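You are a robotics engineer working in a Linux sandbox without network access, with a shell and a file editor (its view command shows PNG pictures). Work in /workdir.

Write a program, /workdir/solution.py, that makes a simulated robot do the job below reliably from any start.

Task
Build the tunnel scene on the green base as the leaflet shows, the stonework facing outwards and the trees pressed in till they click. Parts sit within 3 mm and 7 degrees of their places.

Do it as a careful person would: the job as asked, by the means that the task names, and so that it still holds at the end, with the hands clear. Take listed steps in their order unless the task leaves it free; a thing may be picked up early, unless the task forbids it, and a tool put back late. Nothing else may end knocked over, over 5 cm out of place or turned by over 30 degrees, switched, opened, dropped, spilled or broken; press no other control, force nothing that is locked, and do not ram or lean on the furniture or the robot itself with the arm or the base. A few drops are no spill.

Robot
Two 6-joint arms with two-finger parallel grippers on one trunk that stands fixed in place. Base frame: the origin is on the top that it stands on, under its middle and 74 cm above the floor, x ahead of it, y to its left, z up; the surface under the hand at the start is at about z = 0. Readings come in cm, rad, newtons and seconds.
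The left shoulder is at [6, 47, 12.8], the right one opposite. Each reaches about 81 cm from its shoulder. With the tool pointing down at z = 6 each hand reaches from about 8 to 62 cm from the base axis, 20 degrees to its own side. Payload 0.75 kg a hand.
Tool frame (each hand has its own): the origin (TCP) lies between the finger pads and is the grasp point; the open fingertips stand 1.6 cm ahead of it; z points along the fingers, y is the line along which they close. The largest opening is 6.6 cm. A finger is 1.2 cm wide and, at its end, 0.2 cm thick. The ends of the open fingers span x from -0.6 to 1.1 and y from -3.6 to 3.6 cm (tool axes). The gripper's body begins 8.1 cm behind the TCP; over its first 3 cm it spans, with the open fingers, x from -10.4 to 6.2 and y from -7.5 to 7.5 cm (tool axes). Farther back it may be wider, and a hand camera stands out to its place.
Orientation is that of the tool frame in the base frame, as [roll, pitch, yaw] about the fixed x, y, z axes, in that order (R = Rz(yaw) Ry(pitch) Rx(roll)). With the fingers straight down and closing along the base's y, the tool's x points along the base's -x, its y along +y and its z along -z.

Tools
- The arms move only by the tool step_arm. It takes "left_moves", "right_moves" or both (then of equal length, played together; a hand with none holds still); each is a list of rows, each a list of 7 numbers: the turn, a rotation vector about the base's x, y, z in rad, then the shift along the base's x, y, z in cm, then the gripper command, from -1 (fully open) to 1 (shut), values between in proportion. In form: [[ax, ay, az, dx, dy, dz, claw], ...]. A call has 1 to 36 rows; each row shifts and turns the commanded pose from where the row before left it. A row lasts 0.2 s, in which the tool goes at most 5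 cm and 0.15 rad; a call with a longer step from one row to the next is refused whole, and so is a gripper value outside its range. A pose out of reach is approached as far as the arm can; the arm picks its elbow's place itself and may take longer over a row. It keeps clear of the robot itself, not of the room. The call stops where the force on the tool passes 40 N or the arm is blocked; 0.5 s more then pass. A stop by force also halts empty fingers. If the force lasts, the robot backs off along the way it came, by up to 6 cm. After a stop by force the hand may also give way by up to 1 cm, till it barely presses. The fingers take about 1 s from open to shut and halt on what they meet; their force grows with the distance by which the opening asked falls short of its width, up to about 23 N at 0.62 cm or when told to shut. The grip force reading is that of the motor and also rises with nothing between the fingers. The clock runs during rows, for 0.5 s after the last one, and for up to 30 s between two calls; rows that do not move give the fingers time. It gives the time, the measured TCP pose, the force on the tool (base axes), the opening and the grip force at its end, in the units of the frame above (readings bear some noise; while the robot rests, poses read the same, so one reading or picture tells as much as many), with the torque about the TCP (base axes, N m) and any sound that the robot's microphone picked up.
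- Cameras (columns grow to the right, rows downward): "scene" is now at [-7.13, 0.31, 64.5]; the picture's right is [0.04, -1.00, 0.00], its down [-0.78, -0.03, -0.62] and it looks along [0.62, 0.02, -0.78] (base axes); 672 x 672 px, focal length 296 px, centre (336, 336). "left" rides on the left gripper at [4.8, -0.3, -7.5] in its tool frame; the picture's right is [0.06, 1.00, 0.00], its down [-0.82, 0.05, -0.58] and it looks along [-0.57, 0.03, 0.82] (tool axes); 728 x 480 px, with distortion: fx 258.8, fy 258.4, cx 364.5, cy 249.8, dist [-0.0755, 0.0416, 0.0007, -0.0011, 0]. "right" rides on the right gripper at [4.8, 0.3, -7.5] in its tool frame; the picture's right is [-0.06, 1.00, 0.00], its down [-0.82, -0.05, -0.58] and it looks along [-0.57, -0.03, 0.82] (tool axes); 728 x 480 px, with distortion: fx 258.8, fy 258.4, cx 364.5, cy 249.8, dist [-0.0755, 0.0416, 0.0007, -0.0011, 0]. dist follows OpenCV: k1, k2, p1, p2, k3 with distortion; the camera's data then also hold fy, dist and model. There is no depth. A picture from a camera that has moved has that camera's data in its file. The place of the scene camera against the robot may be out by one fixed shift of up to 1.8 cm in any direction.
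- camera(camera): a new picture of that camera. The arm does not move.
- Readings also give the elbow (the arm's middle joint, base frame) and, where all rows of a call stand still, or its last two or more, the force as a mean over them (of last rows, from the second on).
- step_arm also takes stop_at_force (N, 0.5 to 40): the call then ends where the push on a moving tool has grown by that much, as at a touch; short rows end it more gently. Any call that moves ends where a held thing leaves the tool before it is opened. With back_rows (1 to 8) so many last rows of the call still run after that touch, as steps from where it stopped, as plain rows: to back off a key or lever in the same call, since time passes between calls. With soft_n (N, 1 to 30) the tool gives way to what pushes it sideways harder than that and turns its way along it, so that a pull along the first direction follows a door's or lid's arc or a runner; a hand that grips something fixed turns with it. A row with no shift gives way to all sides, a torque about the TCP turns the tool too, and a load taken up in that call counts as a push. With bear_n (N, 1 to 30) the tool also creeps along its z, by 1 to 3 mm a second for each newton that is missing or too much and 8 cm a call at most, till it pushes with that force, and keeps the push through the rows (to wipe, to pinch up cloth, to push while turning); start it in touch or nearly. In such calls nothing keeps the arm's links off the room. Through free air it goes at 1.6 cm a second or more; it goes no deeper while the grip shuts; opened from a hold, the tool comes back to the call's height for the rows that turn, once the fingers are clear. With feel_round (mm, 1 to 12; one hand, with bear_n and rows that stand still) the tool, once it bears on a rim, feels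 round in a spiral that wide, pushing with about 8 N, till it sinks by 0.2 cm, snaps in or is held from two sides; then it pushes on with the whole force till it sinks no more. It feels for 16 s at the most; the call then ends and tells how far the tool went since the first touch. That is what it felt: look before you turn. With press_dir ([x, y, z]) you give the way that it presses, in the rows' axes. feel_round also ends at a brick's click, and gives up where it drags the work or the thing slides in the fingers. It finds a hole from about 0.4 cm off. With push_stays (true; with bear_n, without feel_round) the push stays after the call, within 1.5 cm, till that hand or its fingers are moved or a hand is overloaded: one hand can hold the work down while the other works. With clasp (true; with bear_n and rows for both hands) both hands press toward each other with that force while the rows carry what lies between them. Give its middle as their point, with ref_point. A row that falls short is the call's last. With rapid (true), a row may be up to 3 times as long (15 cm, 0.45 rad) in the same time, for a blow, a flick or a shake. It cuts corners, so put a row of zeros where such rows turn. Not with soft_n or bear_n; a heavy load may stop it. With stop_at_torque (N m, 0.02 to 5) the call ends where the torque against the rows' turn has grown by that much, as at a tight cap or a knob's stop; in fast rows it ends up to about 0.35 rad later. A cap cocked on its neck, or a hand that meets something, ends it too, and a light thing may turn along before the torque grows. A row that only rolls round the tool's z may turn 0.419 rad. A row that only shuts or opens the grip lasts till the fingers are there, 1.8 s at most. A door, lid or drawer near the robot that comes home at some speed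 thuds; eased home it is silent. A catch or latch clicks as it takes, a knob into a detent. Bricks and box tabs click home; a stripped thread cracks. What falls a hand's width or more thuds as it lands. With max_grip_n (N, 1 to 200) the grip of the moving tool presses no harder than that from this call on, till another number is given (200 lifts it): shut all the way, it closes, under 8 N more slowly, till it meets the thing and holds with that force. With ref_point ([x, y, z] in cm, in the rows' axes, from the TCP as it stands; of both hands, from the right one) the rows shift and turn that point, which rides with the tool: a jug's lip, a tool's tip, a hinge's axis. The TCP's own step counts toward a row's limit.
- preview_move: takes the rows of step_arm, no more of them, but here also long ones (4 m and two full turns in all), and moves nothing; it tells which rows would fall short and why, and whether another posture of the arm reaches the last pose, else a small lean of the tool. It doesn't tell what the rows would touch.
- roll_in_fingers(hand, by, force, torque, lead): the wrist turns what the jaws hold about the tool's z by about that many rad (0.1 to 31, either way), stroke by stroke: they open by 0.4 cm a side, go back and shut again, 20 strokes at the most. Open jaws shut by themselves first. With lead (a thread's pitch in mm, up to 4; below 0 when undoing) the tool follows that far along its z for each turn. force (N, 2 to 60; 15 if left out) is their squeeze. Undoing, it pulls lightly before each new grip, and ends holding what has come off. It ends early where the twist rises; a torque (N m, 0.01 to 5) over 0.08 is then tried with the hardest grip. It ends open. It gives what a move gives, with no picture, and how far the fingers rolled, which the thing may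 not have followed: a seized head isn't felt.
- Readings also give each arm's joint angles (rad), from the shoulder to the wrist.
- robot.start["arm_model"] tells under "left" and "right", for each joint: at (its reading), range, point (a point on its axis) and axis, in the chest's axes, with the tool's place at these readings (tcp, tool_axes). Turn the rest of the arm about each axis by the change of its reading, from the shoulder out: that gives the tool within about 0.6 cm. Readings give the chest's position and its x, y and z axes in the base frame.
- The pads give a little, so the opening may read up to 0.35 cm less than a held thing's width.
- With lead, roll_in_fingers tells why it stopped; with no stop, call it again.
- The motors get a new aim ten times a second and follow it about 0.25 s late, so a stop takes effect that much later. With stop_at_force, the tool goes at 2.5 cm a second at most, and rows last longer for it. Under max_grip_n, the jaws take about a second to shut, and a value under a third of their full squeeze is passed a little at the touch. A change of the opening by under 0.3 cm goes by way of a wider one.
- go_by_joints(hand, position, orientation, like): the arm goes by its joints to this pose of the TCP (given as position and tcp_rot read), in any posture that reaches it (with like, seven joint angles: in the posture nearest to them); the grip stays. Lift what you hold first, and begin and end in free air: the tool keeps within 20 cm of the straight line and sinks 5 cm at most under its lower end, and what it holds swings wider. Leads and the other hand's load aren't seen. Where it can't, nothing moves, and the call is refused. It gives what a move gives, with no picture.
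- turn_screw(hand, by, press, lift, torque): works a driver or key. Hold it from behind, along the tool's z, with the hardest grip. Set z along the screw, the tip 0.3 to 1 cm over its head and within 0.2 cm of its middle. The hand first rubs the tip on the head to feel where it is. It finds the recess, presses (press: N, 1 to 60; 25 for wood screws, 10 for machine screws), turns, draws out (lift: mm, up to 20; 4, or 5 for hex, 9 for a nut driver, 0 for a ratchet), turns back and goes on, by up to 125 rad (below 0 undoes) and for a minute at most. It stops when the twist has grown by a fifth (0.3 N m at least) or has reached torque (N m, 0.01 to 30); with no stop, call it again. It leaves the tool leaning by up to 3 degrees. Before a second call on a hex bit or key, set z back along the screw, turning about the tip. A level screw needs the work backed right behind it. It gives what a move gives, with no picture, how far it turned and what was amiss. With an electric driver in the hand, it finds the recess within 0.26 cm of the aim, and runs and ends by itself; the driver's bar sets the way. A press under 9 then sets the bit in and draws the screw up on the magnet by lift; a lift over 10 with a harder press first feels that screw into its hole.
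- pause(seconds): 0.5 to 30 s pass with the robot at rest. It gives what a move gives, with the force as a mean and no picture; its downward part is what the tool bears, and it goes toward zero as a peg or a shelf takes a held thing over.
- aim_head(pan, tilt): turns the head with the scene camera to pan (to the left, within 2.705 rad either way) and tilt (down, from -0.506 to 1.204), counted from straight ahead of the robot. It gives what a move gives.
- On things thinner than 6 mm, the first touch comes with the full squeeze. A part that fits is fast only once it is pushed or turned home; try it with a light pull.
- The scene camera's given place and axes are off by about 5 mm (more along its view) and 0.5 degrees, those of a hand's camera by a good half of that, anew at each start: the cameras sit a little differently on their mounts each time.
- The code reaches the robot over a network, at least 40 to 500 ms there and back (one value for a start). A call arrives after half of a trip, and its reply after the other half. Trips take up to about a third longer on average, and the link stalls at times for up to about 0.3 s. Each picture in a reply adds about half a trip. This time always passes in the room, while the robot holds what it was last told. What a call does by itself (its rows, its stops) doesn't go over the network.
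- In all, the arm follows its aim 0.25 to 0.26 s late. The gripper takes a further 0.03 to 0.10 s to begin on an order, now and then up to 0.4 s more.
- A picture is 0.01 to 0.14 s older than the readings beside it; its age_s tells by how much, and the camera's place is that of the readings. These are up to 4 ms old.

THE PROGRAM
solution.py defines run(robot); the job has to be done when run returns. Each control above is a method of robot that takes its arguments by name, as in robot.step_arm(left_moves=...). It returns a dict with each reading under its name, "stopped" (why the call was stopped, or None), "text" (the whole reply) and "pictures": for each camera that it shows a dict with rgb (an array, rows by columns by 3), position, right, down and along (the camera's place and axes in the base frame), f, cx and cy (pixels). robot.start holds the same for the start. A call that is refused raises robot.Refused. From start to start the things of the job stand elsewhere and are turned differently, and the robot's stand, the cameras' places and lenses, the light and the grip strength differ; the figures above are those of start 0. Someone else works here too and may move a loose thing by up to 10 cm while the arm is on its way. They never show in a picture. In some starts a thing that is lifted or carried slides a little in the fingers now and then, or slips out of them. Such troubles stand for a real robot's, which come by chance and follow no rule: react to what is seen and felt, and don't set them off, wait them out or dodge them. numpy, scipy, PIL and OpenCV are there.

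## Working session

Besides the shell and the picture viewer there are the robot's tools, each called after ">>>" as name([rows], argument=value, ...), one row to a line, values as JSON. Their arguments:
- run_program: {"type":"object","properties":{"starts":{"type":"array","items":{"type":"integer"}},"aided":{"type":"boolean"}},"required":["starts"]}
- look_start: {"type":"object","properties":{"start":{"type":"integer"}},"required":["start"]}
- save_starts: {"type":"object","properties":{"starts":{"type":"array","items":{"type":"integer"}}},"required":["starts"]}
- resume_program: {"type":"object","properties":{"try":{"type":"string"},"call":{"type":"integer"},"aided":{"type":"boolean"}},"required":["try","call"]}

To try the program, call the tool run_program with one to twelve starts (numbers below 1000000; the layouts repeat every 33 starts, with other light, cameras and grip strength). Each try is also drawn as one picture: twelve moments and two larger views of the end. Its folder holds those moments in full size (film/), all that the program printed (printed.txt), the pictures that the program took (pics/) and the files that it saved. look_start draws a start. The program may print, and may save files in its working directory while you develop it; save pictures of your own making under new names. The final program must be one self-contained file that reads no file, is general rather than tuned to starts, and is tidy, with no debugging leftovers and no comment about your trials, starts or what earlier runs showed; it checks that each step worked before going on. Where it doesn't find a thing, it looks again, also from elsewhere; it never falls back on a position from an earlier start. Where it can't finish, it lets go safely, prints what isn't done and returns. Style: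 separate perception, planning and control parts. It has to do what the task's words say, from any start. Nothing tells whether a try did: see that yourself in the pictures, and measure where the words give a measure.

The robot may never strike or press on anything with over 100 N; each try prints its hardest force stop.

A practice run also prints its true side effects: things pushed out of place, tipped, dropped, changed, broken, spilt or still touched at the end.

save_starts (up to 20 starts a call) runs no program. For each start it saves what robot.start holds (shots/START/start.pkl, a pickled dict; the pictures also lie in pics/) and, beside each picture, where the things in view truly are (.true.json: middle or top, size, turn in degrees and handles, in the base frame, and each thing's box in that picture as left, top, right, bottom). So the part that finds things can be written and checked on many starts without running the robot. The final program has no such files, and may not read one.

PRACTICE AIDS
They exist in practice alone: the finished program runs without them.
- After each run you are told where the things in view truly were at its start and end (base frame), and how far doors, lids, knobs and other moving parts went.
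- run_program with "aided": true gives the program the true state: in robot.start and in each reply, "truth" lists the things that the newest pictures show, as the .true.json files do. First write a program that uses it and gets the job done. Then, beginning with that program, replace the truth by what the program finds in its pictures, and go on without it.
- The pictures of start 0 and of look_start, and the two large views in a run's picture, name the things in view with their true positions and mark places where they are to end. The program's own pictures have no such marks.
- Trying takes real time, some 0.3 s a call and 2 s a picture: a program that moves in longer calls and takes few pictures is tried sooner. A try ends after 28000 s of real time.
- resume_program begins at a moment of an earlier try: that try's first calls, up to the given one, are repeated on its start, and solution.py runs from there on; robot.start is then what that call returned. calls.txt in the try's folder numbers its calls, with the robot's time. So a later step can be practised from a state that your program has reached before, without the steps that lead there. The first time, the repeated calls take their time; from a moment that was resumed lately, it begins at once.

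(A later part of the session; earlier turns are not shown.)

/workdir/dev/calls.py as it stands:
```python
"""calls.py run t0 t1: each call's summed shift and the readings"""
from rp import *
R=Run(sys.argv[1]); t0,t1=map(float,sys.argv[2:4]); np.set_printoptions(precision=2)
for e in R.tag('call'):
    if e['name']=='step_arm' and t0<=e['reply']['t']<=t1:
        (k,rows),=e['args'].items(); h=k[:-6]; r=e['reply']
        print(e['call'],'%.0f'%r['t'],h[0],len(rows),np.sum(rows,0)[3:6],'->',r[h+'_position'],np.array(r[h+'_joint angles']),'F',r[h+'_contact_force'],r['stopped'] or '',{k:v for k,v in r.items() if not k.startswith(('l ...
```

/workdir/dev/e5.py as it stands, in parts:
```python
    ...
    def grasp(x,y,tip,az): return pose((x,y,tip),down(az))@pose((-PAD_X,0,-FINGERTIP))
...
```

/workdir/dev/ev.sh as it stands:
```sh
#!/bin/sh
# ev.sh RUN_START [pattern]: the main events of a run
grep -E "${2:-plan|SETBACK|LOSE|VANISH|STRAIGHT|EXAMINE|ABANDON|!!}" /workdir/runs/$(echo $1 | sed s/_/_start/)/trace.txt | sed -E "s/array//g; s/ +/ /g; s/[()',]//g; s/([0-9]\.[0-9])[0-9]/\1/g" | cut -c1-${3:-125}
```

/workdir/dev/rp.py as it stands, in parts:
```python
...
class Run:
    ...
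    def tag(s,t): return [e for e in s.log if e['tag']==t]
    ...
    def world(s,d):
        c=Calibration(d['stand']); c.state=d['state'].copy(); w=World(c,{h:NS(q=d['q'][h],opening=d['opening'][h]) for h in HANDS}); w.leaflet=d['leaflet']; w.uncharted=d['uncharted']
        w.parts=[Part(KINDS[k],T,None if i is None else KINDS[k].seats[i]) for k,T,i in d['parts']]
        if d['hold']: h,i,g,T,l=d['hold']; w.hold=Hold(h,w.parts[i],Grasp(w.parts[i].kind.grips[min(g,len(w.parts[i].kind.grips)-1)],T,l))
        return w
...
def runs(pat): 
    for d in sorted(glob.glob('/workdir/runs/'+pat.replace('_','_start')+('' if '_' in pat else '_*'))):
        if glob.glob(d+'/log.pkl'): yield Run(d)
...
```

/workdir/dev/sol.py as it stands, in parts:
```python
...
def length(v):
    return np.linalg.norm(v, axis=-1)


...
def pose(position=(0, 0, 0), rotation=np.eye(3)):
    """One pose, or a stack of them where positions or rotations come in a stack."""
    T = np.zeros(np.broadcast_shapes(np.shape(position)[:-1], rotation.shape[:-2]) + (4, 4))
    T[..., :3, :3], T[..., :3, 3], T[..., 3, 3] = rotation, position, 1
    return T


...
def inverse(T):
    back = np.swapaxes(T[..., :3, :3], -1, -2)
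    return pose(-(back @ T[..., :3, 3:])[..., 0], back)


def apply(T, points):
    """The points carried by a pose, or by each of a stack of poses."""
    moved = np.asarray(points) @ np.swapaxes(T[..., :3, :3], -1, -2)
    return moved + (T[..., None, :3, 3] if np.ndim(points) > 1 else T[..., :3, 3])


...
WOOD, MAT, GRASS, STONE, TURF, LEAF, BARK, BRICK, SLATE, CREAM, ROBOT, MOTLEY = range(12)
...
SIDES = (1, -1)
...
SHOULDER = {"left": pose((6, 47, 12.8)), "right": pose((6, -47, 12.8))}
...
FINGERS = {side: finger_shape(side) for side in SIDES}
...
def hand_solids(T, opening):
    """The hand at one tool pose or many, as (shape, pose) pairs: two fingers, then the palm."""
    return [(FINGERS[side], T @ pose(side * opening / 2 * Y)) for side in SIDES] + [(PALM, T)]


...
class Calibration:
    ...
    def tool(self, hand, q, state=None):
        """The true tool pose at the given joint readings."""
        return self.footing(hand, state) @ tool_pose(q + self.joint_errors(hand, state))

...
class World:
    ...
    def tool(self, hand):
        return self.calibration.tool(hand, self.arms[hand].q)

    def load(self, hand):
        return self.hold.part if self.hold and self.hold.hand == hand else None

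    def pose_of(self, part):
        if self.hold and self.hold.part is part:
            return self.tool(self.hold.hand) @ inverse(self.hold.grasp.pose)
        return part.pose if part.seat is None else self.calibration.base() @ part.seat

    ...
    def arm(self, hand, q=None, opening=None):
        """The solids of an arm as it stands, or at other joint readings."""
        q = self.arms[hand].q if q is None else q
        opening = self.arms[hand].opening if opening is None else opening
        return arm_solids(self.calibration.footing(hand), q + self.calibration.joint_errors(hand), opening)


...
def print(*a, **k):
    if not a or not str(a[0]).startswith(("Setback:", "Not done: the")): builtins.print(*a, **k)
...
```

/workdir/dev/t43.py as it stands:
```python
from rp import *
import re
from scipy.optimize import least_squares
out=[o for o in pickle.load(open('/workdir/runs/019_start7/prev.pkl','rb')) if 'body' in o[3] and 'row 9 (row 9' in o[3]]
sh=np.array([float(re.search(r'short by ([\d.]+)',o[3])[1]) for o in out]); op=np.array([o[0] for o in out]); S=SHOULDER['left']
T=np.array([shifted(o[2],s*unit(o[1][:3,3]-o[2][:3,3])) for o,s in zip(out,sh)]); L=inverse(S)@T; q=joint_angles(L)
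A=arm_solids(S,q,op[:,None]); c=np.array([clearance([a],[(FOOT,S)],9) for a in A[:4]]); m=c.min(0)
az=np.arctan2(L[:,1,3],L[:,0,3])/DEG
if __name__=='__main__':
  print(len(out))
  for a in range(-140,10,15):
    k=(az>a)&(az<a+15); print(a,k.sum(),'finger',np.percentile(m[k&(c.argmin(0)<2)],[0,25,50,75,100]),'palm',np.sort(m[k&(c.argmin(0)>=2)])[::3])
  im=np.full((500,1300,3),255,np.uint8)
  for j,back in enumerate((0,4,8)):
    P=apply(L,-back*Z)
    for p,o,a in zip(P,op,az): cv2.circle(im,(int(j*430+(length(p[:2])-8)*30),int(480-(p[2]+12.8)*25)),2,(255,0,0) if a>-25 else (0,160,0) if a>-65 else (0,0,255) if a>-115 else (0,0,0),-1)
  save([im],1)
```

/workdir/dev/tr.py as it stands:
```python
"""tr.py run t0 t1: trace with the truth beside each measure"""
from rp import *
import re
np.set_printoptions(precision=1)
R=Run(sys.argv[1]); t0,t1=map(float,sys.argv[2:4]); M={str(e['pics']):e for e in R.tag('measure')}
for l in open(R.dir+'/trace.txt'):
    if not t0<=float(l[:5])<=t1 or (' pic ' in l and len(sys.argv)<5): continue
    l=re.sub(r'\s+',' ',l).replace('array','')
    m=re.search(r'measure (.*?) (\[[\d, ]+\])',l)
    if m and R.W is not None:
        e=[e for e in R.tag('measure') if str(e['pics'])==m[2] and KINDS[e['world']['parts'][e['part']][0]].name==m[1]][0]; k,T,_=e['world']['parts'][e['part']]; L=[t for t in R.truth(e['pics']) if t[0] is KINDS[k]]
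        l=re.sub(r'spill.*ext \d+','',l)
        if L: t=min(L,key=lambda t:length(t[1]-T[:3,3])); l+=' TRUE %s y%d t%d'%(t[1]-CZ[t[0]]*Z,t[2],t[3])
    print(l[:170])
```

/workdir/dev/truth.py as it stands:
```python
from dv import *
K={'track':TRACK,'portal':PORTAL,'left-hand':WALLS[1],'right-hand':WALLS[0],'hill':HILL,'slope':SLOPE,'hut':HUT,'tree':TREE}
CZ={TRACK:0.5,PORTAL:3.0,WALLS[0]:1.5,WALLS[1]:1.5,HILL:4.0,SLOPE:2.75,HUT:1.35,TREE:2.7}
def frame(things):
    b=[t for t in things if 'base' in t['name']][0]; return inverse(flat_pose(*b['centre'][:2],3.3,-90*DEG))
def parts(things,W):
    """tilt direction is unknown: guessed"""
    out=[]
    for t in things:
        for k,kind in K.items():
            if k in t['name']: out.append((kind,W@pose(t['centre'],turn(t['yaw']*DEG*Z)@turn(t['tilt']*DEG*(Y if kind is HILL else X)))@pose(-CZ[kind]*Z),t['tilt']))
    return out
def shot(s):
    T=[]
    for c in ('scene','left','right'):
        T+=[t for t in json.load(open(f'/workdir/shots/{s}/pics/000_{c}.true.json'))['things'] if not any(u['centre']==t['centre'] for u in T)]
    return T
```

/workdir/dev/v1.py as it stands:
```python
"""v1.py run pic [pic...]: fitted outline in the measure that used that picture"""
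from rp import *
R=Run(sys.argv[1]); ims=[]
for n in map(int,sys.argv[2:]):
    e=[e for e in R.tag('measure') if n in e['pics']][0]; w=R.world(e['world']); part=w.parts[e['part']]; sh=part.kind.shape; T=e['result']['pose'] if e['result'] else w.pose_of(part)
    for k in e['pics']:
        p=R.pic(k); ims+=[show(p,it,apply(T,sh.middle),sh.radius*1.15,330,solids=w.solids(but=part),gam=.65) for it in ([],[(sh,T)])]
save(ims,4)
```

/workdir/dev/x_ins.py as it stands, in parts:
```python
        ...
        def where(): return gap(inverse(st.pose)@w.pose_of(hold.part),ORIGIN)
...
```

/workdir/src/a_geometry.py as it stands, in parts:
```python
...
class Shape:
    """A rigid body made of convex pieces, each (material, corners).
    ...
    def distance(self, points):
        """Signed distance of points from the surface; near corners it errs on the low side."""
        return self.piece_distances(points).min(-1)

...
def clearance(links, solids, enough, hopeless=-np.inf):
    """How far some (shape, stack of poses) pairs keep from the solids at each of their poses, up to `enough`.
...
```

View /workdir/v/a.png

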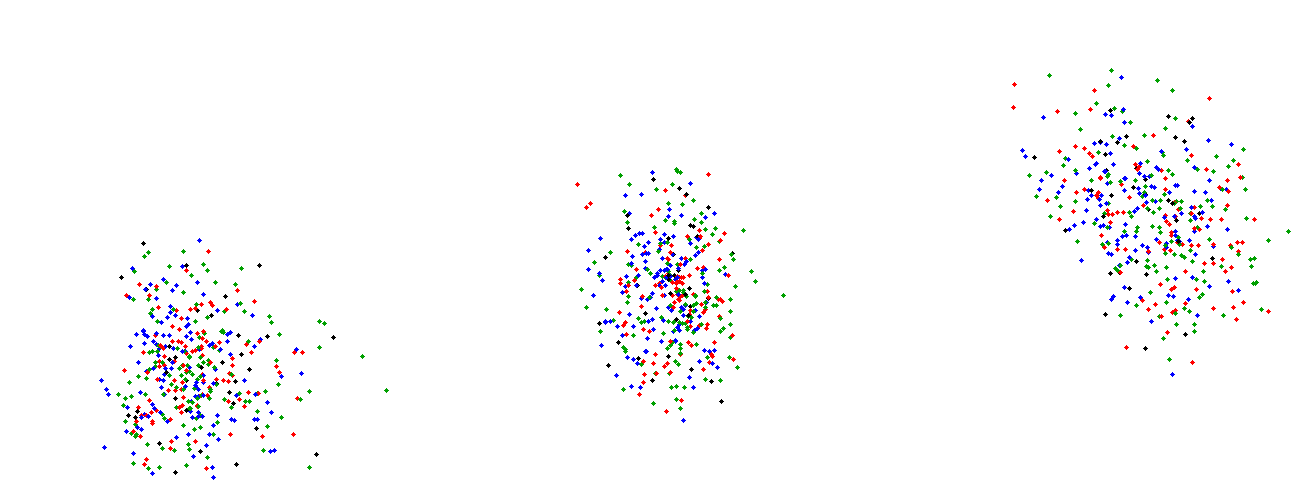

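```bash
cd /workdir/dev && cat > t44.py <<'EOF'
from t43 import *
def pts(o,which):
    H=hand_solids(L,o); return np.concatenate([apply(P,np.vstack([s.corners,s.probes[::3]])) for s,P in [H[i] for i in which]],1)+12.8*Z
def sd(P,p):
    d=abs(P-p[:3])-abs(p[3:6]); return length(np.maximum(d,0))+np.minimum(d.max(-1),0)-p[6]
for name,P in (('true opening',pts(op[:,None],(0,1,2))),('open',pts(6.6,(0,1,2))),('fingers',pts(op[:,None],(0,1))),('axis',apply(L,np.outer(np.arange(-14,1.1),Z))+12.8*Z)):
  for p0 in ([0,0,0,10,10,8,1.],[0,0,0,1,1,4,10.],[-4,0,4,5,.1,.1,11.]):
    r=least_squares(lambda p:sd(P,p).min(1),p0,loss='soft_l1',f_scale=.2); print(name,r.x,np.percentile(r.fun,[0,5,25,75,95,100]))
EOF
./py t44.py
```

```text
true opening [ 1.87  -2.4    1.904 11.696 10.489  9.295 -2.867] [-2.875 -1.635 -0.676  0.52   1.14   2.741]
true opening [ 0.04  -0.768  5.058  2.826  1.478 -0.     8.49 ] [-2.26  -0.935 -0.295  0.303  0.845  1.587]
true opening [ 0.187 -0.899  5.246  2.899  1.54  -0.     8.239] [-2.35  -0.984 -0.266  0.281  0.875  1.651]
open [ 1.666 -1.912 -7.843 14.702 13.839 22.782 -6.217] [-2.469 -1.663 -0.618  0.591  1.337  3.038]
open [ 0.173 -0.525  5.331  2.167  1.184  0.     8.768] [-2.053 -1.36  -0.497  0.452  0.951  1.547]
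open [ 0.144 -0.451  5.382  2.223  1.272 -0.     8.735] [-2.07  -1.355 -0.497  0.444  0.951  1.54 ]
fingers [-15.215  40.675   6.766  42.004  64.634  -0.099  -0.074] [-0.025 -0.023 -0.018  0.006  0.055  0.851]
fingers [ 0.1    0.599 -0.972  1.933  2.173  8.038  9.302] [-1.578 -0.889 -0.273  0.246  0.664  3.212]
fingers [0.131 0.826 6.169 2.024 2.546 0.31  9.295] [-1.279 -0.652 -0.244  0.226  0.652  3.184]
axis [ 0.427 -7.525  6.738 32.564 24.894 -0.     0.214] [-0.21  -0.191 -0.12   0.115  0.274  2.035]
axis [-0.642 -0.286  7.46   1.306  0.    11.46  13.171] [-2.842 -1.933 -1.064  0.973  2.732  4.325]
axis [-0.538 -0.188 12.861  1.09   0.    -1.773 14.99 ] [-3.9   -2.224 -0.895  0.826  2.268  3.532]
```

```bash
cd /workdir/dev && cat > t44.py <<'EOF'
from t43 import *
def seg(c,a,b):
    t=np.clip(((c-a)*(b-a)).sum(-1)/((b-a)**2).sum(-1),0,1); return length(c-a-t[:,None]*(b-a))
def f(p,all=False):
    c=apply(inverse(L),np.array([p[0],0,p[1]-12.8])); c[:,1]=abs(c[:,1]); d=[seg(c-op[:,None]/2*Y*p[16],p[2:5],p[5:8])-p[8],seg(c,p[9:12],p[12:15])-p[15]]
    return np.array(d) if all else np.min(d,0)
for p0 in ([0,5,0,1,0,0,1,-5,12,0,0,-8,0,5,-8,13,1],[0,5,0,1,-2,0,1,-5,13,2,0,-9,-7,0,-11,13,1]):
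    r=least_squares(f,p0,loss='soft_l1',f_scale=.1); print(r.x,np.percentile(r.fun,[0,5,25,75,95,100]),(f(r.x,1).argmin(0)==1).sum())
# my hand model against a sphere
H=hand_solids(L,op[:,None])
def g(p,all=False):
    c=np.array([0,0,p[0]-12.8]); d=np.array([length(apply(P,np.vstack([s.corners,s.probes]))-c).min(1) for s,P in H]); d=np.array([d[:2].min(0)-p[1],d[2]-p[2]])
    return d if all else d.min(0)
r=least_squares(g,[5,11,11],loss='soft_l1',f_scale=.2); print(r.x,np.percentile(r.fun,[0,5,25,75,95,100]),(g(r.x,1).argmin(0)==1).sum())
EOF
./py t44.py
```

```text
[ 0.272  5.756  0.183 -0.187  0.553  1.229  2.129 -4.383 12.539  0.017  1.916 -8.29  -0.163  2.466 -7.983 15.487  0.997] [-1.47  -0.886 -0.334  0.296  0.788  2.563] 77
[  0.267   5.715   0.179  -0.211   0.571   1.143   2.03   -4.074  12.532  -0.122   2.562  -7.891   2.959  -4.137 -13.53   15.434   1.004] [-1.521 -0.884 -0.341  0.294  0.781  2.495] 79
[ 5.838 11.679  9.523] [-1.32  -0.889 -0.355  0.337  0.727  2.295] 24
```

```bash
cd /workdir/dev && cat > t45.py <<'EOF'
from rp import *
out=[o for o in pickle.load(open('/workdir/runs/019_start7/prev.pkl','rb'))]
T=np.array([o[2] for o in out]); op=np.array([o[0] for o in out]); bad=np.array(['body' in o[3] for o in out]); S=SHOULDER['left']; L=inverse(S)@T
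H=hand_solids(L,op[:,None])
for z in (3,4,5,5.5,6,7):
    c=np.array([0,0,z-12.8]); d=np.array([length(apply(P,np.vstack([s.corners,s.probes]))-c).min(1) for s,P in H]); f=d[:2].min(0)
    print(z,'good',np.sort(f[~bad])[:8],np.sort(d[2][~bad])[:3],'bad',np.sort(f[bad&(d[2]>11)])[-8:])
R=Run('017_139')
for e in R.tag('call'):
    if e['call'] in (855,856,857,925,926): 
        r=e['reply']; L=inverse(S)@pose(r['left_position'],Rotation.from_euler('xyz',r['left_tcp_rot']).as_matrix()); print([length(apply(P,np.vstack([s.corners,s.probes]))-(0,0,5.8-12.8)).min().round(2) for s,P in hand_solids(L,4.05)])
EOF
./py t45.py
```

```text
3 good [ 9.037  9.597  9.64  10.023 10.157 10.348 10.373 10.616] [ 9.8   10.662 11.111] bad [11.349 11.457 11.471 11.563 11.582 11.75  11.852 12.779]
4 good [ 9.37   9.791  9.824 10.271 10.462 10.502 10.712 10.782] [ 9.141  9.997 10.398] bad [11.239 11.267 11.325 11.345 11.432 11.527 11.59  11.694]
5 good [ 9.795 10.04  10.134 10.598 10.609 10.643 10.928 10.999] [8.548 9.381 9.735] bad [11.295 11.391 11.413 11.451 11.578 11.601 11.657 11.773]
5.5 good [10.039 10.199 10.303 10.526 10.734 10.808 11.138 11.14 ] [8.281 9.098 9.426] bad [11.433 11.489 11.504 11.595 11.608 11.636 11.647 11.945]
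6 good [10.299 10.38  10.477 10.481 10.826 11.012 11.027 11.134] [8.037 8.835 9.135] bad [11.543 11.599 11.618 11.641 11.692 11.714 11.74  12.118]
7 good [10.451 10.802 10.821 10.847 10.861 10.928 11.011 11.018] [7.622 8.374 8.608] bad [11.664 11.746 11.798 11.799 11.933 12.031 12.107 12.465]
[np.float64(15.46), np.float64(12.23), np.float64(14.05)]
[np.float64(15.36), np.float64(11.8), np.float64(13.09)]
[np.float64(15.13), np.float64(11.79), np.float64(13.5)]
[np.float64(15.06), np.float64(11.71), np.float64(13.16)]
[np.float64(14.55), np.float64(11.46), np.float64(13.51)]
```

```bash
cd /workdir/dev && cat > t44.py <<'EOF'
from t43 import *
allo=pickle.load(open('/workdir/runs/019_start7/prev.pkl','rb'))
LT=inverse(S)@np.array([o[2] for o in allo]); opT=np.array([o[0] for o in allo]); bad=np.array(['body' in o[3] for o in allo])
print(np.histogram((11-sh)%2,10)[0],np.unique(np.round(11-sh,1),return_counts=True)[1])
def seg(c,a,b):
    t=np.clip(((c-a)*(b-a)).sum(-1)/((b-a)**2).sum(-1),0,1); return length(c-a-t[...,None]*(b-a)).min(1)
def d(p,L,op):
    c=apply(inverse(L),np.linspace([p[0],0,p[1]-12.8],[p[17],0,p[18]-12.8],9)); c[...,1]=abs(c[...,1])
    return np.array([seg(c-op[:,None,None]/2*Y*p[16],p[2:5],p[5:8])-p[8],seg(c,p[9:12],p[12:15])-p[15]])
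def f(p,step):
    a=d(p,L,op).min(0); b=d(p,LT,opT).min(0)
    return np.concatenate([np.minimum(a,0),.3*np.maximum(a-step,0),np.where(bad,np.maximum(b,0),np.minimum(b,0))*2,.02*a])
for step in (1,2):
  for p0 in ([2,5,0,1,0,0,1,-5,12,0,0,-8,0,5,-8,13,1,-3,5],[0,4,0,1,-2,0,1,-5,13,2,0,-9,-7,0,-11,13,1,0,7]):
    r=least_squares(f,p0,args=(step,),loss='soft_l1',f_scale=.1,max_nfev=150); b=d(r.x,LT,opT).min(0); print(np.round(r.x,1),np.percentile(d(r.x,L,op).min(0),[0,5,25,75,95,100]),b[bad].max().round(2),b[~bad].min().round(2))
EOF
./py t44.py
```

```text
[45 47 42 33 37 31 44 35 48 50] [ 1  1  1  2  1  4  1  6  2  1  3  4  4  2  1  3  4  4  4  5  2  6  3  1  5 10  4  8  5  2  8  5  1  7 11  2  7  6  4  7  5  8  3 12  1  5  6  7  7  5  7  8 13  7  8 10  9  6  7  5  3  7 10
  4  6  3  7  6  7  6  4  8  9  6  1  8  5  6  5  3  1]
[ 0.9  5.5 -0.1  0.6 -0.3  1.7  1.7 -4.9 11.8  0.1  0.4 -8.5 -0.9  2.9 -9.8 14.3  0.9 -1.3  5.7] [-0.645 -0.138  0.263  1.02   1.592  2.941] 0.54 -0.36
[ -1.3   5.9  -0.1   0.5  -0.4   1.5   3.6  -9.3  11.9   0.6   2.5  -6.8  -4.2   2.1 -11.5  13.4   0.9   0.9   5.5] [-0.655 -0.166  0.25   1.012  1.586  2.959] 0.53 -0.43
[  1.1   5.5  -0.1   0.9  -0.6   1.6   1.5  -4.7  11.7  -0.1   0.   -8.1  -1.1   2.9 -10.8  14.3   0.8  -1.6   5.4] [-0.492 -0.078  0.353  1.22   1.888  3.142] 0.65 -0.17
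[  1.1   5.4  -0.1   0.8  -0.7   1.8   3.   -9.2  11.8   0.9   2.4  -6.3  -6.6   0.4 -11.6  12.9   0.8  -1.6   5.6] [-0.494 -0.078  0.381  1.215  1.868  3.171] 0.68 -0.23
```

```bash
cd /workdir/dev && ./py tr.py 017_163 1520 1600 | cut -c1-150 | head -30; ./py calls.py 017_163 1536 1550 | cut -c1-150; cat > t46.py <<'EOF'
from rp import *
M=[(R.name,int(e['t']),*e['miss'][:3]) for R in runs('017') for e in R.tag('trim')]
A=np.array([m[2:] for m in M]); print(len(A),np.percentile(length(A[:,:2]),[50,90,99]),np.percentile(abs(A[:,2]),[50,90,99]))
for m in M:
    if length(np.array(m[2:4]))>.2 or abs(m[4])>.5: print(m[:2],np.round(m[2:],2))
EOF
./py t46.py
```

```text
 1528 measure tree [207, 208] agr 0.86 sup 0.73  [-0.09 -0.08 0.01 -0.6 0.51 0.01]  TRUE [-10.5  -7.1   2.5] y107 t1
 1535 trim 3 [ 0.04 0.06 0.06 0.73 -0.44 0.07] 
 1539 lower 2 [ 0.02 0.05 -0.15] [2.2, -2.4, -0.9] 
 1539 measure tree [209, 210] agr 0.83 sup 0.75  [-0.02 -0.02 0.03 -0.08 -0.11 0.01]  TRUE [-10.4  -6.9   1.1] y107 t0
 1539 trim 0 [ 0.02 -0.02 0.13 0.22 -0.23 0. ] 
 1539 !! snap None 
 1543 !! pop None 
 1546 grip left 2.86 2.85 
 1547 grip left 4.05 4.05 
 1550 measure tree [211, 212] agr 0.83 sup 0.81  [ 0. 0. -0.02 0.45 -0.53 -0.02]  TRUE [-10.5  -7.    0. ] y106 t0
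 1550 inspect 
 1557 measure slope [213, 214] none None  TRUE [0.  7.7 0. ] y179 t0
 1557 measure track [213, 214] agr 0.74 sup 0.91  [-0.02 -0.01 -0.03 -0.38 0.27 -0.11]  TRUE [ 7.5  0.  -0.3] y180 t0
 1557 measure hill [213, 214] agr 0.57 sup 0.73  [-0.01 -0.02 -0.01 0.12 -0.02 0. ]  TRUE [ 0.  -0.1  0. ] y0 t0
 1557 measure slope [213, 214] agr 0.73 sup 0.87  [ 0.02 0. 0.01 -0.15 -0.27 0.14]  TRUE [0.  7.7 0. ] y179 t0
 1557 measure tree [213, 214] agr 0.81 sup 0.85  [-0.01 0.02 0.02 -0.05 -0.2 0.06]  TRUE [-10.5  -7.    0. ] y106 t0
 1557 measure portal [213, 214] agr 0.65 sup 0.83  [ 0.02 0. -0.03 0.15 -0.07 -0.12]  TRUE [ 3.4 -0.1  0. ] y90 t0
 1557 measure portal [213, 214] agr 0.64 sup 0.83  [-0.01 -0.01 -0.04 0.03 -0.14 0.18]  TRUE [ 3.4 -0.1  0. ] y90 t0
 1557 measure tree [213, 214] agr 0.92 sup 0.66  [ 0.01 0. 0.01 0.06 0.14 -0. ]  TRUE [-10.5  -7.    0. ] y106 t0
 1557 measure track [213, 214] agr 0.70 sup 0.93  [ 0.01 -0.05 -0.04 -0.15 -0.1 -0.09]  TRUE [ 7.5  0.  -0.3] y180 t0
 1557 measure right-hand wall [213, 214] agr 0.70 sup 0.87  [-0. 0. 0. -0.1 0.04 -0.04]  TRUE [3.5 7.5 0. ] y90 t0
 1557 measure right-hand wall [213, 214] agr 0.82 sup 0.91  [-0.04 0.01 -0.04 -0.22 -0.04 -0.01]  TRUE [3.5 7.5 0. ] y90 t0
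 1557 measure left-hand wall [213, 214] agr 0.83 sup 0.89  [-0.01 -0. -0.01 0.08 -0.07 -0.03]  TRUE [-3.4  7.6  0. ] y270 t0
 1557 measure left-hand wall [213, 214] agr 0.84 sup 0.90  [ 0.05 0.01 -0.04 -0.19 0.27 0.34]  TRUE [-3.4  7.6  0. ] y270 t0
 1557 measure hut [213, 214] agr 0.83 sup 0.89  [-0.03 0.01 0. 0.11 -0.21 -0.22]  TRUE [10.5 -6.3 -0.2] y0 t0
 1557 measure tree [213, 214] agr 0.88 sup 0.82  [ 0. -0. -0. 0.07 0.16 0.03]  TRUE [-10.5  -7.    0. ] y106 t0
 1571 grip left 6.6 6.57 
 1574 VERDICT OK 
721 1537 l 6 [ 0.   -0.05 -0.7 ] -> [32.35, 15.06, 9.73] [ 0.89  0.19  0.    1.78 -0.01  1.06  0.13] F [-2.8, 3.0, -1.6]  {"left joints allow a turn a
722 1539 l 5 [ 0.04 -0.06 -0.59] -> [32.47, 14.86, 9.11] [ 0.89  0.2   0.    1.79 -0.01  1.03  0.13] F [2.2, -2.4, -0.9]  {"left joints allow a turn a
725 1543 l 7 [-0.    0.04 -1.15] -> [32.42, 14.89, 8.03] [ 0.89  0.23  0.    1.79 -0.01  1.03  0.13] F [-1.1, 0.5, -3.2]  {"left joints allow a turn a
726 1544 l 4 [ 0.01 -0.05 -0.08] -> [32.43, 14.91, 8.03] [ 0.89  0.23  0.    1.79 -0.01  1.03  0.13] F [0.0, 0.8, -1.0]  {"left joints allow a turn ab
727 1546 l 2 [0. 0. 0.] -> [32.45, 14.92, 8.04] [ 0.89  0.23  0.    1.79 -0.01  1.03  0.13] F [0.1, 1.2, 0.0]  {"left joints allow a turn about the to
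728 1547 l 2 [0. 0. 0.] -> [32.47, 14.93, 8.04] [ 0.89  0.23  0.    1.79 -0.01  1.03  0.13] F [-0.2, 0.1, -0.4]  {"left joints allow a turn about the 
729 1550 l 9 [-0.37  0.51  4.49] -> [32.12, 15.34, 12.4] [ 0.89  0.16  0.    1.72 -0.02  1.17  0.12] F [1.2, -1.7, -1.1]  {"left joints allow a turn a
850 [0.048 0.076 0.279] [0.077 0.215 0.505]
('017_132', 712) [ 0.06 -0.2  -0.27]
('017_132', 767) [-0.06 -0.26 -0.38]
('017_132', 880) [-0.15 -0.33 -0.35]
('017_132', 933) [-0.15 -0.31 -0.27]
('017_132', 985) [-0.2  -0.43 -0.04]
('017_133', 1769) [-0.08  0.13 -0.75]
('017_133', 1816) [-0.19  0.38 -0.58]
('017_133', 1848) [-0.09  0.24 -0.36]
('017_139', 1594) [  1.8    1.98 -12.11]
('017_139', 1646) [  1.39   2.65 -12.12]
('017_139', 1686) [ 1.38  2.41 -4.82]
('017_139', 1709) [ 0.23  0.43 -3.04]
('017_142', 403) [ 0.16  0.24 -0.51]
('017_144', 815) [0.   0.02 0.55]
('017_147', 1656) [-0.1   0.18 -0.05]
('017_157', 1146) [-0.05 -0.01 -0.55]
('017_158', 355) [ 0.    0.06 -0.5 ]
```

```bash
cd /workdir/dev && ./ev.sh 017_132 | sed -n 5,32p; ./py tr.py 017_132 680 790 | cut -c1-150;  ./py calls.py 017_132 697 725 | cut -c1-130
```

```text
 197 plan track [-7.4 0. ] left 0 from [-5.4 -3.3 -0.0] to [-7.4 0.0 -0.2] tilt 0 call 80
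 260 plan track [7.4 0. ] right 0 from [ 24.0 -15.8 -1.5] to [ 7.4 0.0 -0.2] tilt 0 call 116
 333 plan portal [3.4 0. ] left 0 from [-24.5 8.9 -1.0] to [3.3 0.0 0.0] tilt 30 call 156
 395 EXAMINE portal
 409 STRAIGHTEN portal [ 3.3 -0. 0.0] [-0.1 0. 0.9] call 197
 437 EXAMINE portal
 452 plan portal [-3.4 0. ] left 0 from [-24.5 3.9 -1.0] to [-3.4 0.0 0.0] tilt 7 call 213
 536 plan right-hand wall [3.4 7.5] left 0 from [-20.5  -6.0 -1.0] to [-3.4  -7.5 0.0] tilt 0 call 256
 603 plan right-hand wall [3.4 7.5] right 3 from [-3.3 -7.5  -0.0] to [3.4  7.6  0.0] tilt 15 call 292
 673 SETBACK the right-hand wall hasnt gone in 
 676 plan right-hand wall [3.4 7.5] right 3 from [-3.3 -7.4 -0.0] to [3.4  7.5 0.0] tilt 14 call 328
 728 SETBACK the right-hand wall hasnt gone in 
 731 plan right-hand wall [3.4 7.5] right 3 from [-3.3 -7.4 -0.0] to [3.3 7.5 0.0] tilt 15 call 356
 780 SETBACK the right-hand wall hasnt gone in 
 784 plan right-hand wall [3.4 7.5] right 3 from [-3.3 -7.4 -0.0] to [ 3.4  -7.5 0.0] tilt 15 call 383
 830 plan right-hand wall [3.4 7.5] right 3 from [ 3.4 -7.6 0.0] to [3.3 7.5 0.0] tilt 7 call 408
 901 SETBACK the right-hand wall hasnt gone in 
 904 plan right-hand wall [3.4 7.5] right 3 from [ 3.4 -7.6 0.0] to [3.4 7.5 0.0] tilt 8 call 443
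 952 SETBACK the right-hand wall hasnt gone in 
 955 plan right-hand wall [3.4 7.5] right 3 from [ 3.4 -7.6 0.0] to [3.4 7.5 0.0] tilt 7 call 468
 999 SETBACK the right-hand wall hasnt gone in 
 1002 plan right-hand wall [3.4 7.5] right 3 from [ 3.4 -7.6 0.0] to [ 3.4 -7.6 0.0] tilt 7 call 493
 1058 plan right-hand wall [3.4 7.5] right 1 from [ 3.4 -7.6 -0.0] to [3.4  7.4 0.0] tilt 15 call 524
 1138 EXAMINE portal
 1150 STRAIGHTEN portal [ 3.4 -0.0 0.0] [ 0.1 -0.0 0.9] call 569
 1173 EXAMINE portal
 1200 plan left-hand wall [-3.4 7.5] left 0 from [-28.5 -1.0 -1.0] to [-3.3 7.5 0.0] tilt 7 call 589
 1277 plan right-hand wall [-3.4 -7.5] left 0 from [-20.5 -1.0 -1.0] to [-3.3 -7.6 0.0] tilt 0 call 630
 689 measure right-hand wall [100, 101] agr 0.68 sup 0.79  [-0.02 0. -0.07 -0.25 0. -0.08]  TRUE [3.4 8.6 2.7] y90 t0
 696 trim 4 [ 0.06 -0.03 -0.25 0.35 -0.23 -0.12] 
 700 lower 2 [0.13 0.38 0.01] [4.1, 2.6, -0.3] 
 700 measure right-hand wall [102, 103] agr 0.49 sup 0.82  [ 0.01 -0. 0.01 -0.07 0.04 0.06]  TRUE [3.6 8.  1.3] y90 t0
 713 trim 7 [ 0.06 -0.2 -0.27 0.51 -0.94 -0.06] 
 717 press 3.5 [0.38 0.56 0.98] 
 719 press 3.5 [0.5 0.58 0.87] 
 724 wiggle 3.5 [0.53 0.63 0.77] 
 728 wiggle 3.5 [0.53 0.66 0.76] 
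 728 measure right-hand wall [104, 105] agr 0.50 sup 0.79  [ 0. 0.02 0.02 -0.01 -0.02 -0.01]  TRUE [3.9 8.2 0.8] y89 t0
 728 SETBACK the right-hand wall hasn't gone in 
 731 plan right-hand wall [3.4 7.58] ('right', 3, 'from', ([-3.37, -7.49, -0.06]), 'to', ([3.37, 7.56, 0.01]), 'tilt 15', 'call', 356) 
 743 measure right-hand wall [106, 107] agr 0.74 sup 0.80  [ 0. 0.01 -0.01 -0.23 0. 0. ]  TRUE [3.2 8.6 2.7] y90 t0
 750 trim 4 [ 0.04 -0.02 -0.1 0.53 -0.13 -0.05] 
 754 lower 2 [0.12 0.4 0.06] [4.2, 2.8, -0.1] 
 754 measure right-hand wall [108, 109] agr 0.62 sup 0.84  [-0. 0.01 0.01 0.33 -0.01 -0.01]  TRUE [3.4 8.  1.3] y90 t0
 767 trim 7 [-0.06 -0.26 -0.38 0.34 -0.42 0.06] 
 772 press 3.5 [0.51 0.68 0.82] 
 776 wiggle 3.5 [0.49 0.63 0.78] 
 780 wiggle 3.5 [0.49 0.66 0.77] 
 780 measure right-hand wall [110, 111] agr 0.60 sup 0.82  [ 0.01 -0. 0.02 0.04 -0.01 -0. ]  TRUE [3.9 8.2 0.8] y89 t0
 780 SETBACK the right-hand wall hasn't gone in 
 784 plan right-hand wall [3.4 7.58] ('right', 3, 'from', ([-3.37, -7.49, -0.06]), 'to', ([ 3.4 , -7.59, 0.02]), 'tilt 15', 'call', 383) 
338 698 r 6 [-0.29  0.06 -0.46] -> [45.64, -3.28, 8.69] [ 0.92  0.8   0.    0.84 -0.27  1.35  0.87] F [9.1, 12.8, 0.0]  {"right jo
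339 700 r 6 [-0.52  0.08 -0.92] -> [45.45, -3.39, 8.16] [ 0.92  0.78  0.    0.89 -0.27  1.31  0.89] F [4.1, 2.6, -0.3]  {"right jo
342 703 r 4 [ 0.02  0.02 -0.01] -> [45.4, -3.51, 8.2] [ 0.92  0.78  0.    0.89 -0.27  1.32  0.89] F [-4.3, -6.0, -2.8]  {"right jo
343 705 r 4 [ 0.01 -0.01  0.05] -> [45.27, -3.37, 8.37] [ 0.92  0.78  0.    0.88 -0.26  1.32  0.89] F [-2.0, -3.2, -1.1]  {"right 
344 706 r 4 [ 0.03 -0.03 -0.05] -> [45.39, -3.44, 8.17] [ 0.92  0.78  0.    0.89 -0.26  1.31  0.88] F [2.2, 2.0, -1.2]  {"right jo
345 708 r 4 [-0.03  0.03  0.06] -> [45.38, -3.47, 8.21] [ 0.92  0.78  0.    0.89 -0.26  1.31  0.89] F [2.0, 1.0, -1.1]  {"right jo
346 709 r 5 [ 0.04 -0.05 -0.06] -> [45.37, -3.45, 8.18] [ 0.92  0.78  0.    0.89 -0.25  1.31  0.88] F [2.5, 1.8, -0.6]  {"right jo
347 711 r 4 [-0.04  0.04  0.09] -> [45.28, -3.44, 8.62] [ 0.92  0.78  0.    0.87 -0.26  1.33  0.88] F [-7.2, -9.9, -2.4]  {"right 
348 713 r 5 [ 0.04 -0.03 -0.09] -> [45.31, -3.26, 8.39] [ 0.92  0.78  0.    0.88 -0.25  1.31  0.88] F [7.5, 8.9, 2.4]  {"right joi
349 715 r 7 [ 0.13 -0.   -0.72] -> [45.52, -3.37, 8.04] [ 0.92  0.79  0.    0.87 -0.25  1.32  0.88] F [0.9, 1.1, 1.0]  {"right joi
350 717 r 8 [-0.48 -0.07 -0.19] -> [45.56, -3.69, 7.86] [ 0.92  0.78  0.    0.9  -0.27  1.3   0.89] F [2.4, -0.6, -0.2]  {"right j
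351 719 r 8 [-0.    0.01 -0.2 ] -> [45.58, -3.79, 7.75] [ 0.92  0.78  0.    0.9  -0.27  1.3   0.9 ] F [4.7, 4.5, 2.0]  {"right joi
352 724 r 18 [ 0.    0.   -0.11] -> [45.64, -3.82, 7.65] [ 0.92  0.78  0.    0.9  -0.27  1.3   0.9 ] F [-0.8, -4.4, -0.3]  {"right
```

```bash
cd /workdir/dev && cat > t47.py <<'EOF'
"""t47.py run t...: what the model says is near the hand and its load at the measure nearest to these times"""
from rp import *
np.set_printoptions(precision=2)
R=Run(sys.argv[1])
HULL={s:Shape([(ROBOT,np.vstack([h.points for h in FINGERS[s].hulls[:2]]))]) for s in SIDES}
for t in map(float,sys.argv[2:]):
    e=min(R.tag('measure'),key=lambda e:abs(e['t']-t)); w=R.world(e['world']); h=w.hold.hand
    f=max([f for f in R.tag('follow') if f['t']<=t+.6 and f['hand']==h],key=lambda f:f['t']); 
    if e['result']: w.hold.grasp.pose=inverse(e['result']['pose'])@w.tool(h)
    w.arms[h].q=f['end']; A=w.arm(h); p=w.hold.part
    print(t,e['pics'],p.kind.name,w.pose_of(p)[:3,3],'tool',w.tool(h)[:3,3],'x',w.tool(h)[:3,0],'z',w.tool(h)[:3,2])
    for name,(s,T) in zip(('f+','f-','palm','h+','h-','load'),A[:3]+[(HULL[s],a[1]) for s,a in zip(SIDES,A)]+[(p.kind.shape,w.pose_of(p))]):
        for o in w.parts:
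            if o is p: continue
            c=clearance([(s,T[None])],[(o.kind.shape,w.pose_of(o))],1.5)[0]
            if c<1.2:
                P=apply(inverse(T)@w.pose_of(o),np.vstack([o.kind.shape.points,o.kind.shape.corners])); d=s.distance(P); print('   ',name,o.kind.name,'%.2f'%c,P[d.argmin()],'%.2f'%d.min())
EOF
./py t47.py 017_132 673 713 728 780 901 952 999; grep -n "def clearance" -A32 ../src/a_geometry.py; grep -n "probes" ../src/a_geometry.py
```

```text
673.0 [98, 99] right-hand wall [3.96 8.17 0.83] tool [3.93 6.7  4.27] x [-0.01 -0.97 -0.25] z [ 0.    0.25 -0.97]
    f+ portal -0.18 [ 1.52  0.6  -2.39] -0.18
    f- portal 0.61 [ 1.9   0.43 -0.87] 0.61
    h+ portal -0.36 [ 1.55  0.6  -2.28] -0.36
    h- portal 0.58 [ 1.84  0.43 -1.1 ] 0.63
    load portal 0.73 [-3.54  0.21 -0.7 ] 0.74
713.0 [102, 103] right-hand wall [3.26 7.85 1.53] tool [3.31 6.38 5.03] x [-0.   -0.97 -0.25] z [-0.02  0.25 -0.97]
    f+ portal 0.17 [ 1.55  0.03 -0.99] 0.17
    f- portal 0.08 [ 1.49 -0.13 -1.23] 0.08
    h+ portal 0.13 [ 1.55  0.03 -0.99] 0.14
    h- portal 0.03 [ 1.55 -0.14 -1.  ] 0.03
    load portal 0.41 [-3.21  0.18 -0.4 ] 0.41
728.0 [104, 105] right-hand wall [3.91 8.26 0.79] tool [3.89 6.73 4.26] x [-0.02 -0.97 -0.25] z [ 0.    0.25 -0.97]
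    f+ portal -0.16 [ 1.55  0.57 -2.42] -0.16
    f- portal 0.60 [ 1.94  0.4  -0.9 ] 0.59
    h+ portal -0.33 [ 1.58  0.57 -2.31] -0.33
    h- portal 0.56 [ 1.82  0.4  -1.37] 0.61
    load portal 0.82 [-3.63  0.17 -0.78] 0.83
780.0 [110, 111] right-hand wall [3.89 8.24 0.81] tool [3.86 6.7  4.26] x [-0.01 -0.97 -0.25] z [ 0.    0.25 -0.97]
    f+ portal -0.19 [ 1.52  0.53 -2.41] -0.19
    f- portal 0.56 [ 1.91  0.36 -0.89] 0.54
    h+ portal -0.30 [ 1.61  0.53 -2.06] -0.30
    h- portal 0.52 [ 1.78  0.36 -1.36] 0.56
    load portal 0.80 [-3.6   0.14 -0.8 ] 0.80
901.0 [126, 127] right-hand wall [4.06 8.45 0.81] tool [4.01 6.4  4.16] x [0.02 0.99 0.15] z [ 0.01  0.15 -0.99]
    f+ portal 0.68 [-1.66 -0.48 -0.98] 0.68
    f- portal 0.06 [-1.47 -0.5  -2.3 ] 0.06
    h+ portal 0.67 [-1.48 -0.48 -2.18] 0.74
    h- portal 0.06 [-1.47 -0.5  -2.3 ] 0.06
    load portal 0.97 [-3.77  0.27  4.62] 0.97
952.0 [132, 133] right-hand wall [3.97 8.4  0.77] tool [3.94 6.35 4.16] x [0.01 0.99 0.14] z [ 0.    0.14 -0.99]
    f+ portal 0.62 [-1.64 -0.43 -0.96] 0.62
    f- portal 0.06 [-1.46 -0.45 -2.28] 0.06
    h+ portal 0.61 [-1.47 -0.43 -2.16] 0.68
    h- portal 0.06 [-1.46 -0.45 -2.28] 0.06
    load portal 0.96 [-3.76  0.21  4.63] 0.96
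999.0 [138, 139] right-hand wall [3.95 8.41 0.8 ] tool [3.91 6.35 4.16] x [0.01 0.99 0.14] z [ 0.    0.14 -0.99]
    f+ portal 0.59 [-1.6  -0.38 -1.2 ] 0.59
    f- portal 0.05 [-1.45 -0.4  -2.28] 0.05
    h+ portal 0.58 [-1.47 -0.38 -2.16] 0.64
    h- portal 0.05 [-1.45 -0.4  -2.28] 0.05
    load portal 0.96 [-3.76  0.17  4.62] 0.96
229:def clearance(links, solids, enough, hopeless=-np.inf):
230-    """How far some (shape, stack of poses) pairs keep from the solids at each of their poses, up to `enough`.
231-
232-    A distance that is known to be below `hopeless` isn't worked out any further.
233-    """
234-    least = np.full(len(links[0][1]), float(enough))
235-
236-    def boxes_meet(outer, inner, relative):
237-        extents = abs(relative[..., :3, :3]) @ inner.half + outer.half + enough
238-        return (abs(apply(relative, inner.middle) - outer.middle) < extents).all(-1)
239-
240-    def probe(outer, inner, relative, rows):
241-        points = relative[:, :3, :3] @ inner.probes.T + relative[:, :3, 3:]
242-        row, column = np.nonzero((abs(points - outer.middle[:, None]) < outer.half[:, None] + enough).all(1))
243-        np.minimum.at(least, rows[row], outer.distance(points[row, :, column]))
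244-
245-    middles, radii = np.reshape([apply(T, other.middle) for other, T in solids], (-1, 3)), [o.radius for o, _ in solids]
246-    for shape, poses in links:
247-        close = length(apply(poses, shape.middle)[:, None] - middles) - radii < shape.radius + enough
248-        for k in np.flatnonzero(close.any(0)):
249-            other, T = solids[k]
250-            there, back = inverse(T) @ poses, inverse(poses) @ T
251-            near = np.flatnonzero((least > hopeless) & boxes_meet(other, shape, there) & boxes_meet(shape, other, back))
252-            for start in range(0, len(near), 40):
253-                rows = near[start:start + 40]
254-                probe(other, shape, there[rows], rows)
255-                probe(shape, other, back[rows], rows)
256-    return least
141:        probes = np.vstack([self.corners, self.points[~self.marked]])
142:        self.probes = probes[np.unique(np.round(probes / spacing), axis=0, return_index=True)[1]]
241:        points = relative[:, :3, :3] @ inner.probes.T + relative[:, :3, 3:]
```

```bash
cd /workdir/dev && for r in 147 157 144 142; do echo == $r; grep -B4 "met something" ../runs/017_start$r/trace.txt | grep -v " pic " | sed -E "s/ +/ /g" | cut -c1-140; done; for r in 133 147; do echo == $r; grep -B4 "made out" ../runs/017_start$r/trace.txt | sed -E "s/ +/ /g" | cut -c1-160; done
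```

```text
== 147
 472 measure right-hand wall [77, 78] agr 0.70 sup 0.72 spill 0.07 pat 0.31 ext 110 [ 0.01 0.01 0.03 -0.06 0.06 -0.06]
 476 trim 2 [ 0.01 -0. -0.12 0.15 0.13 0.01]
 482 lower 3 [-0.49 1.07 0.96] [-5.3, 16.9, -1.9]
 482 SETBACK the right-hand wall has met something on its way in 
--
 496 measure right-hand wall [79, 80] agr 0.71 sup 0.67 spill 0.04 pat 0.50 ext 122 [-0.02 0.01 0.02 0.11 -0. 0. ]
 496 trim 0 [ 0.02 -0.02 -0. -0.31 0.19 0.16]
 501 lower 2 [-0.21 0.88 1.19] [-0.6, 4.4, 0.5]
 501 SETBACK the right-hand wall has met something on its way in 
--
 1327 lower 5 [ 0.11 -0. -0.04] [0.0, 0.6, -1.8]
 1327 measure slope [198, 199] agr 0.74 sup 0.80 spill 0.04 pat 1.00 ext 155 [ 0.26 0.05 -0.01 1.42 -3.22 -2.83]
 1327 SETBACK the slope has met something on its way in 
== 157
 520 measure right-hand wall [77, 78] agr 0.74 sup 0.69 spill 0.05 pat 0.28 ext 121 [ 0.05 -0.05 0.03 -0.24 0.04 -0.17]
 520 trim 0 [ 0.04 -0.01 -0.26 0.14 0.16 0.06]
 527 lower 3 [-0.26 1.01 0.85] [4.6, -5.5, 3.9]
 527 SETBACK the right-hand wall has met something on its way in 
--
 541 measure right-hand wall [79, 80] agr 0.79 sup 0.74 spill 0.07 pat 0.46 ext 111 [-0.01 0.01 0.02 -0.13 -0.01 0.05]
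 544 trim 1 [ 0.03 0.01 -0.25 0.57 -0.03 0.12]
 550 lower 3 [-0.3 1.03 0.86] [3.6, -2.5, 3.4]
 550 SETBACK the right-hand wall has met something on its way in 
== 144
 1072 measure slope [165, 166] agr 0.77 sup 0.77 spill 0.01 pat 1.00 ext 207 [-0.01 0.03 0.01 -0.09 0.1 0.25]
 1075 trim 1 [ 0.03 0.03 -0.06 0.12 -0.8 -0.02]
 1087 lower 6 [0.06 0.01 0.36] [1.4, 5.8, 1.3]
 1087 SETBACK the slope has met something on its way in 
== 142
 1142 measure hill [179, 180] agr 0.59 sup 0.65 spill 0.02 pat 1.00 ext 303 [-0.02 -0.01 0.02 -0.21 -0.23 0.01]
 1142 trim 0 [ 0.01 -0. 0.14 0.43 0.36 -0.01]
 1152 lower 4 [ 0. -0.01 2.38] [-3.7, -10.9, -2.0]
 1152 SETBACK the hill has met something on its way in 
== 133
 1018 grip left 0 0.48
 1031 pic 135 left [ 3.97 -6.66 16.46] [('base', 0.73, 458), ('board', 0.54, 52)]
 1031 pic 136 right [20.85 9.17 12.29] [('base', 0.75, 583), ('board', 0.46, 168)]
 1031 measure portal [135, 136] agr 0.64 sup 0.19 spill 0.03 pat 1.00 ext 252 [-0.01 -0.01 -0. -0.44 0.11 0.07]
 1031 SETBACK the portal can't be made out in the hand 
== 147
 291 grip left 0 0.5
 305 pic 53 left [ 3.62 -8.14 15.86] [('base', 0.71, 446), ('board', 0.54, 51)]
 305 pic 54 right [19.71 7.37 9.12] [('base', 0.71, 566), ('board', 0.51, 70)]
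 305 measure portal [53, 54] agr 0.66 sup 0.20 spill 0.04 pat 0.93 ext 247 [-0.02 0.03 -0.03 0.23 -0.09 -0.06]
 305 SETBACK the portal can't be made out in the hand 
```

```bash
cd /workdir/dev && sed -i "s/e=min(R.tag('measure'),key=lambda e:abs(e\['t'\]-t))/e=[e for e in R.tag('measure') if e['t']<t+.6][-1]/" t47.py; ./py t47.py 017_147 482 501 1327; ./py t47.py 017_157 527; ./py t47.py 017_144 1087;  ./py t47.py 017_142 1152; ./py v1.py 017_133 135 136
```

```text
482.0 [77, 78] right-hand wall [2.95 8.78 2.26] tool [2.97 6.39 5.32] x [-0.02  0.91  0.4 ] z [-0.    0.4  -0.91]
    f+ portal 0.05 [-1.24  0.34 -1.51] 0.08
    f- portal 0.52 [-1.48  0.32 -0.96] 0.52
    h+ portal 0.05 [-1.24  0.34 -1.51] 0.08
    h- portal 0.51 [-1.23  0.32 -1.51] 0.53
    load portal 1.18 [-4.06 -0.1   4.01] 1.26
501.0 [79, 80] right-hand wall [3.25 8.59 2.48] tool [3.25 6.21 5.54] x [-0.01  0.92  0.4 ] z [ 0.    0.4  -0.92]
    f+ portal 0.03 [-1.16  0.21 -1.23] 0.08
    f- portal 0.25 [-1.2   0.04 -1.13] 0.25
    h+ portal 0.06 [-1.16  0.21 -1.23] 0.08
    h- portal 0.22 [-1.15  0.04 -1.24] 0.26
    load portal 0.92 [-3.88  0.17  3.78] 1.08
1327.0 [198, 199] slope [ 0.32 -7.66  1.23] tool [-0.04 -7.75  6.7 ] x [ 0.12 -0.99 -0.02] z [ 0.03  0.02 -1.  ]
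    load portal 0.35 [ 2.62  3.15 -0.29] 0.35
    load portal 0.41 [-3.29  2.96  4.76] 0.41
    load left-hand wall -0.22 [2.81 2.63 2.37] -0.07
    load right-hand wall 0.38 [-3.27 -2.88  0.16] 0.39
    load hill -0.08 [ 2.42  3.   -0.07] 0.20
527.0 [77, 78] right-hand wall [3.2  8.73 2.15] tool [3.15 6.37 5.3 ] x [-0.01  0.92  0.4 ] z [ 0.    0.4  -0.92]
    f+ portal 0.01 [-1.2   0.31 -1.52] 0.03
    f- portal 0.35 [-1.34  0.14 -1.19] 0.35
    h+ portal 0.03 [-1.2   0.31 -1.52] 0.03
    h- portal 0.33 [-1.19  0.14 -1.53] 0.35
    load portal 1.19 [-4.    0.11  4.13] 1.20
1087.0 [165, 166] slope [-0.05 -7.7   1.64] tool [ 0.25 -8.65  6.66] x [-0.33  0.8   0.5 ] z [-0.2   0.46 -0.86]
    load hill 0.09 [2.94 2.89 0.04] 0.09
    load portal 0.25 [3.13 3.05 4.23] 0.25
    load portal 0.26 [-3.04  3.06 -0.25] 0.26
    load right-hand wall 0.16 [-3.04  2.93 -0.14] 0.16
    load left-hand wall 0.26 [3.14 2.37 2.2 ] 0.26
1152.0 [179, 180] hill [-0.13  0.07  3.66] tool [-0.06 -1.13 12.04] x [0.01 0.78 0.63] z [-0.    0.63 -0.78]
    load portal 0.27 [3.16 4.62 2.54] 0.28
    load portal 0.10 [-2.98 -4.73  0.03] 0.10
    load left-hand wall 0.14 [-3.02  4.7  -0.  ] 0.14
    load right-hand wall 0.30 [3.18 5.01 0.14] 0.30
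    load right-hand wall 0.10 [-2.98 -4.86  0.07] 0.10
    load left-hand wall 0.34 [ 3.22 -4.83  0.22] 0.34
```

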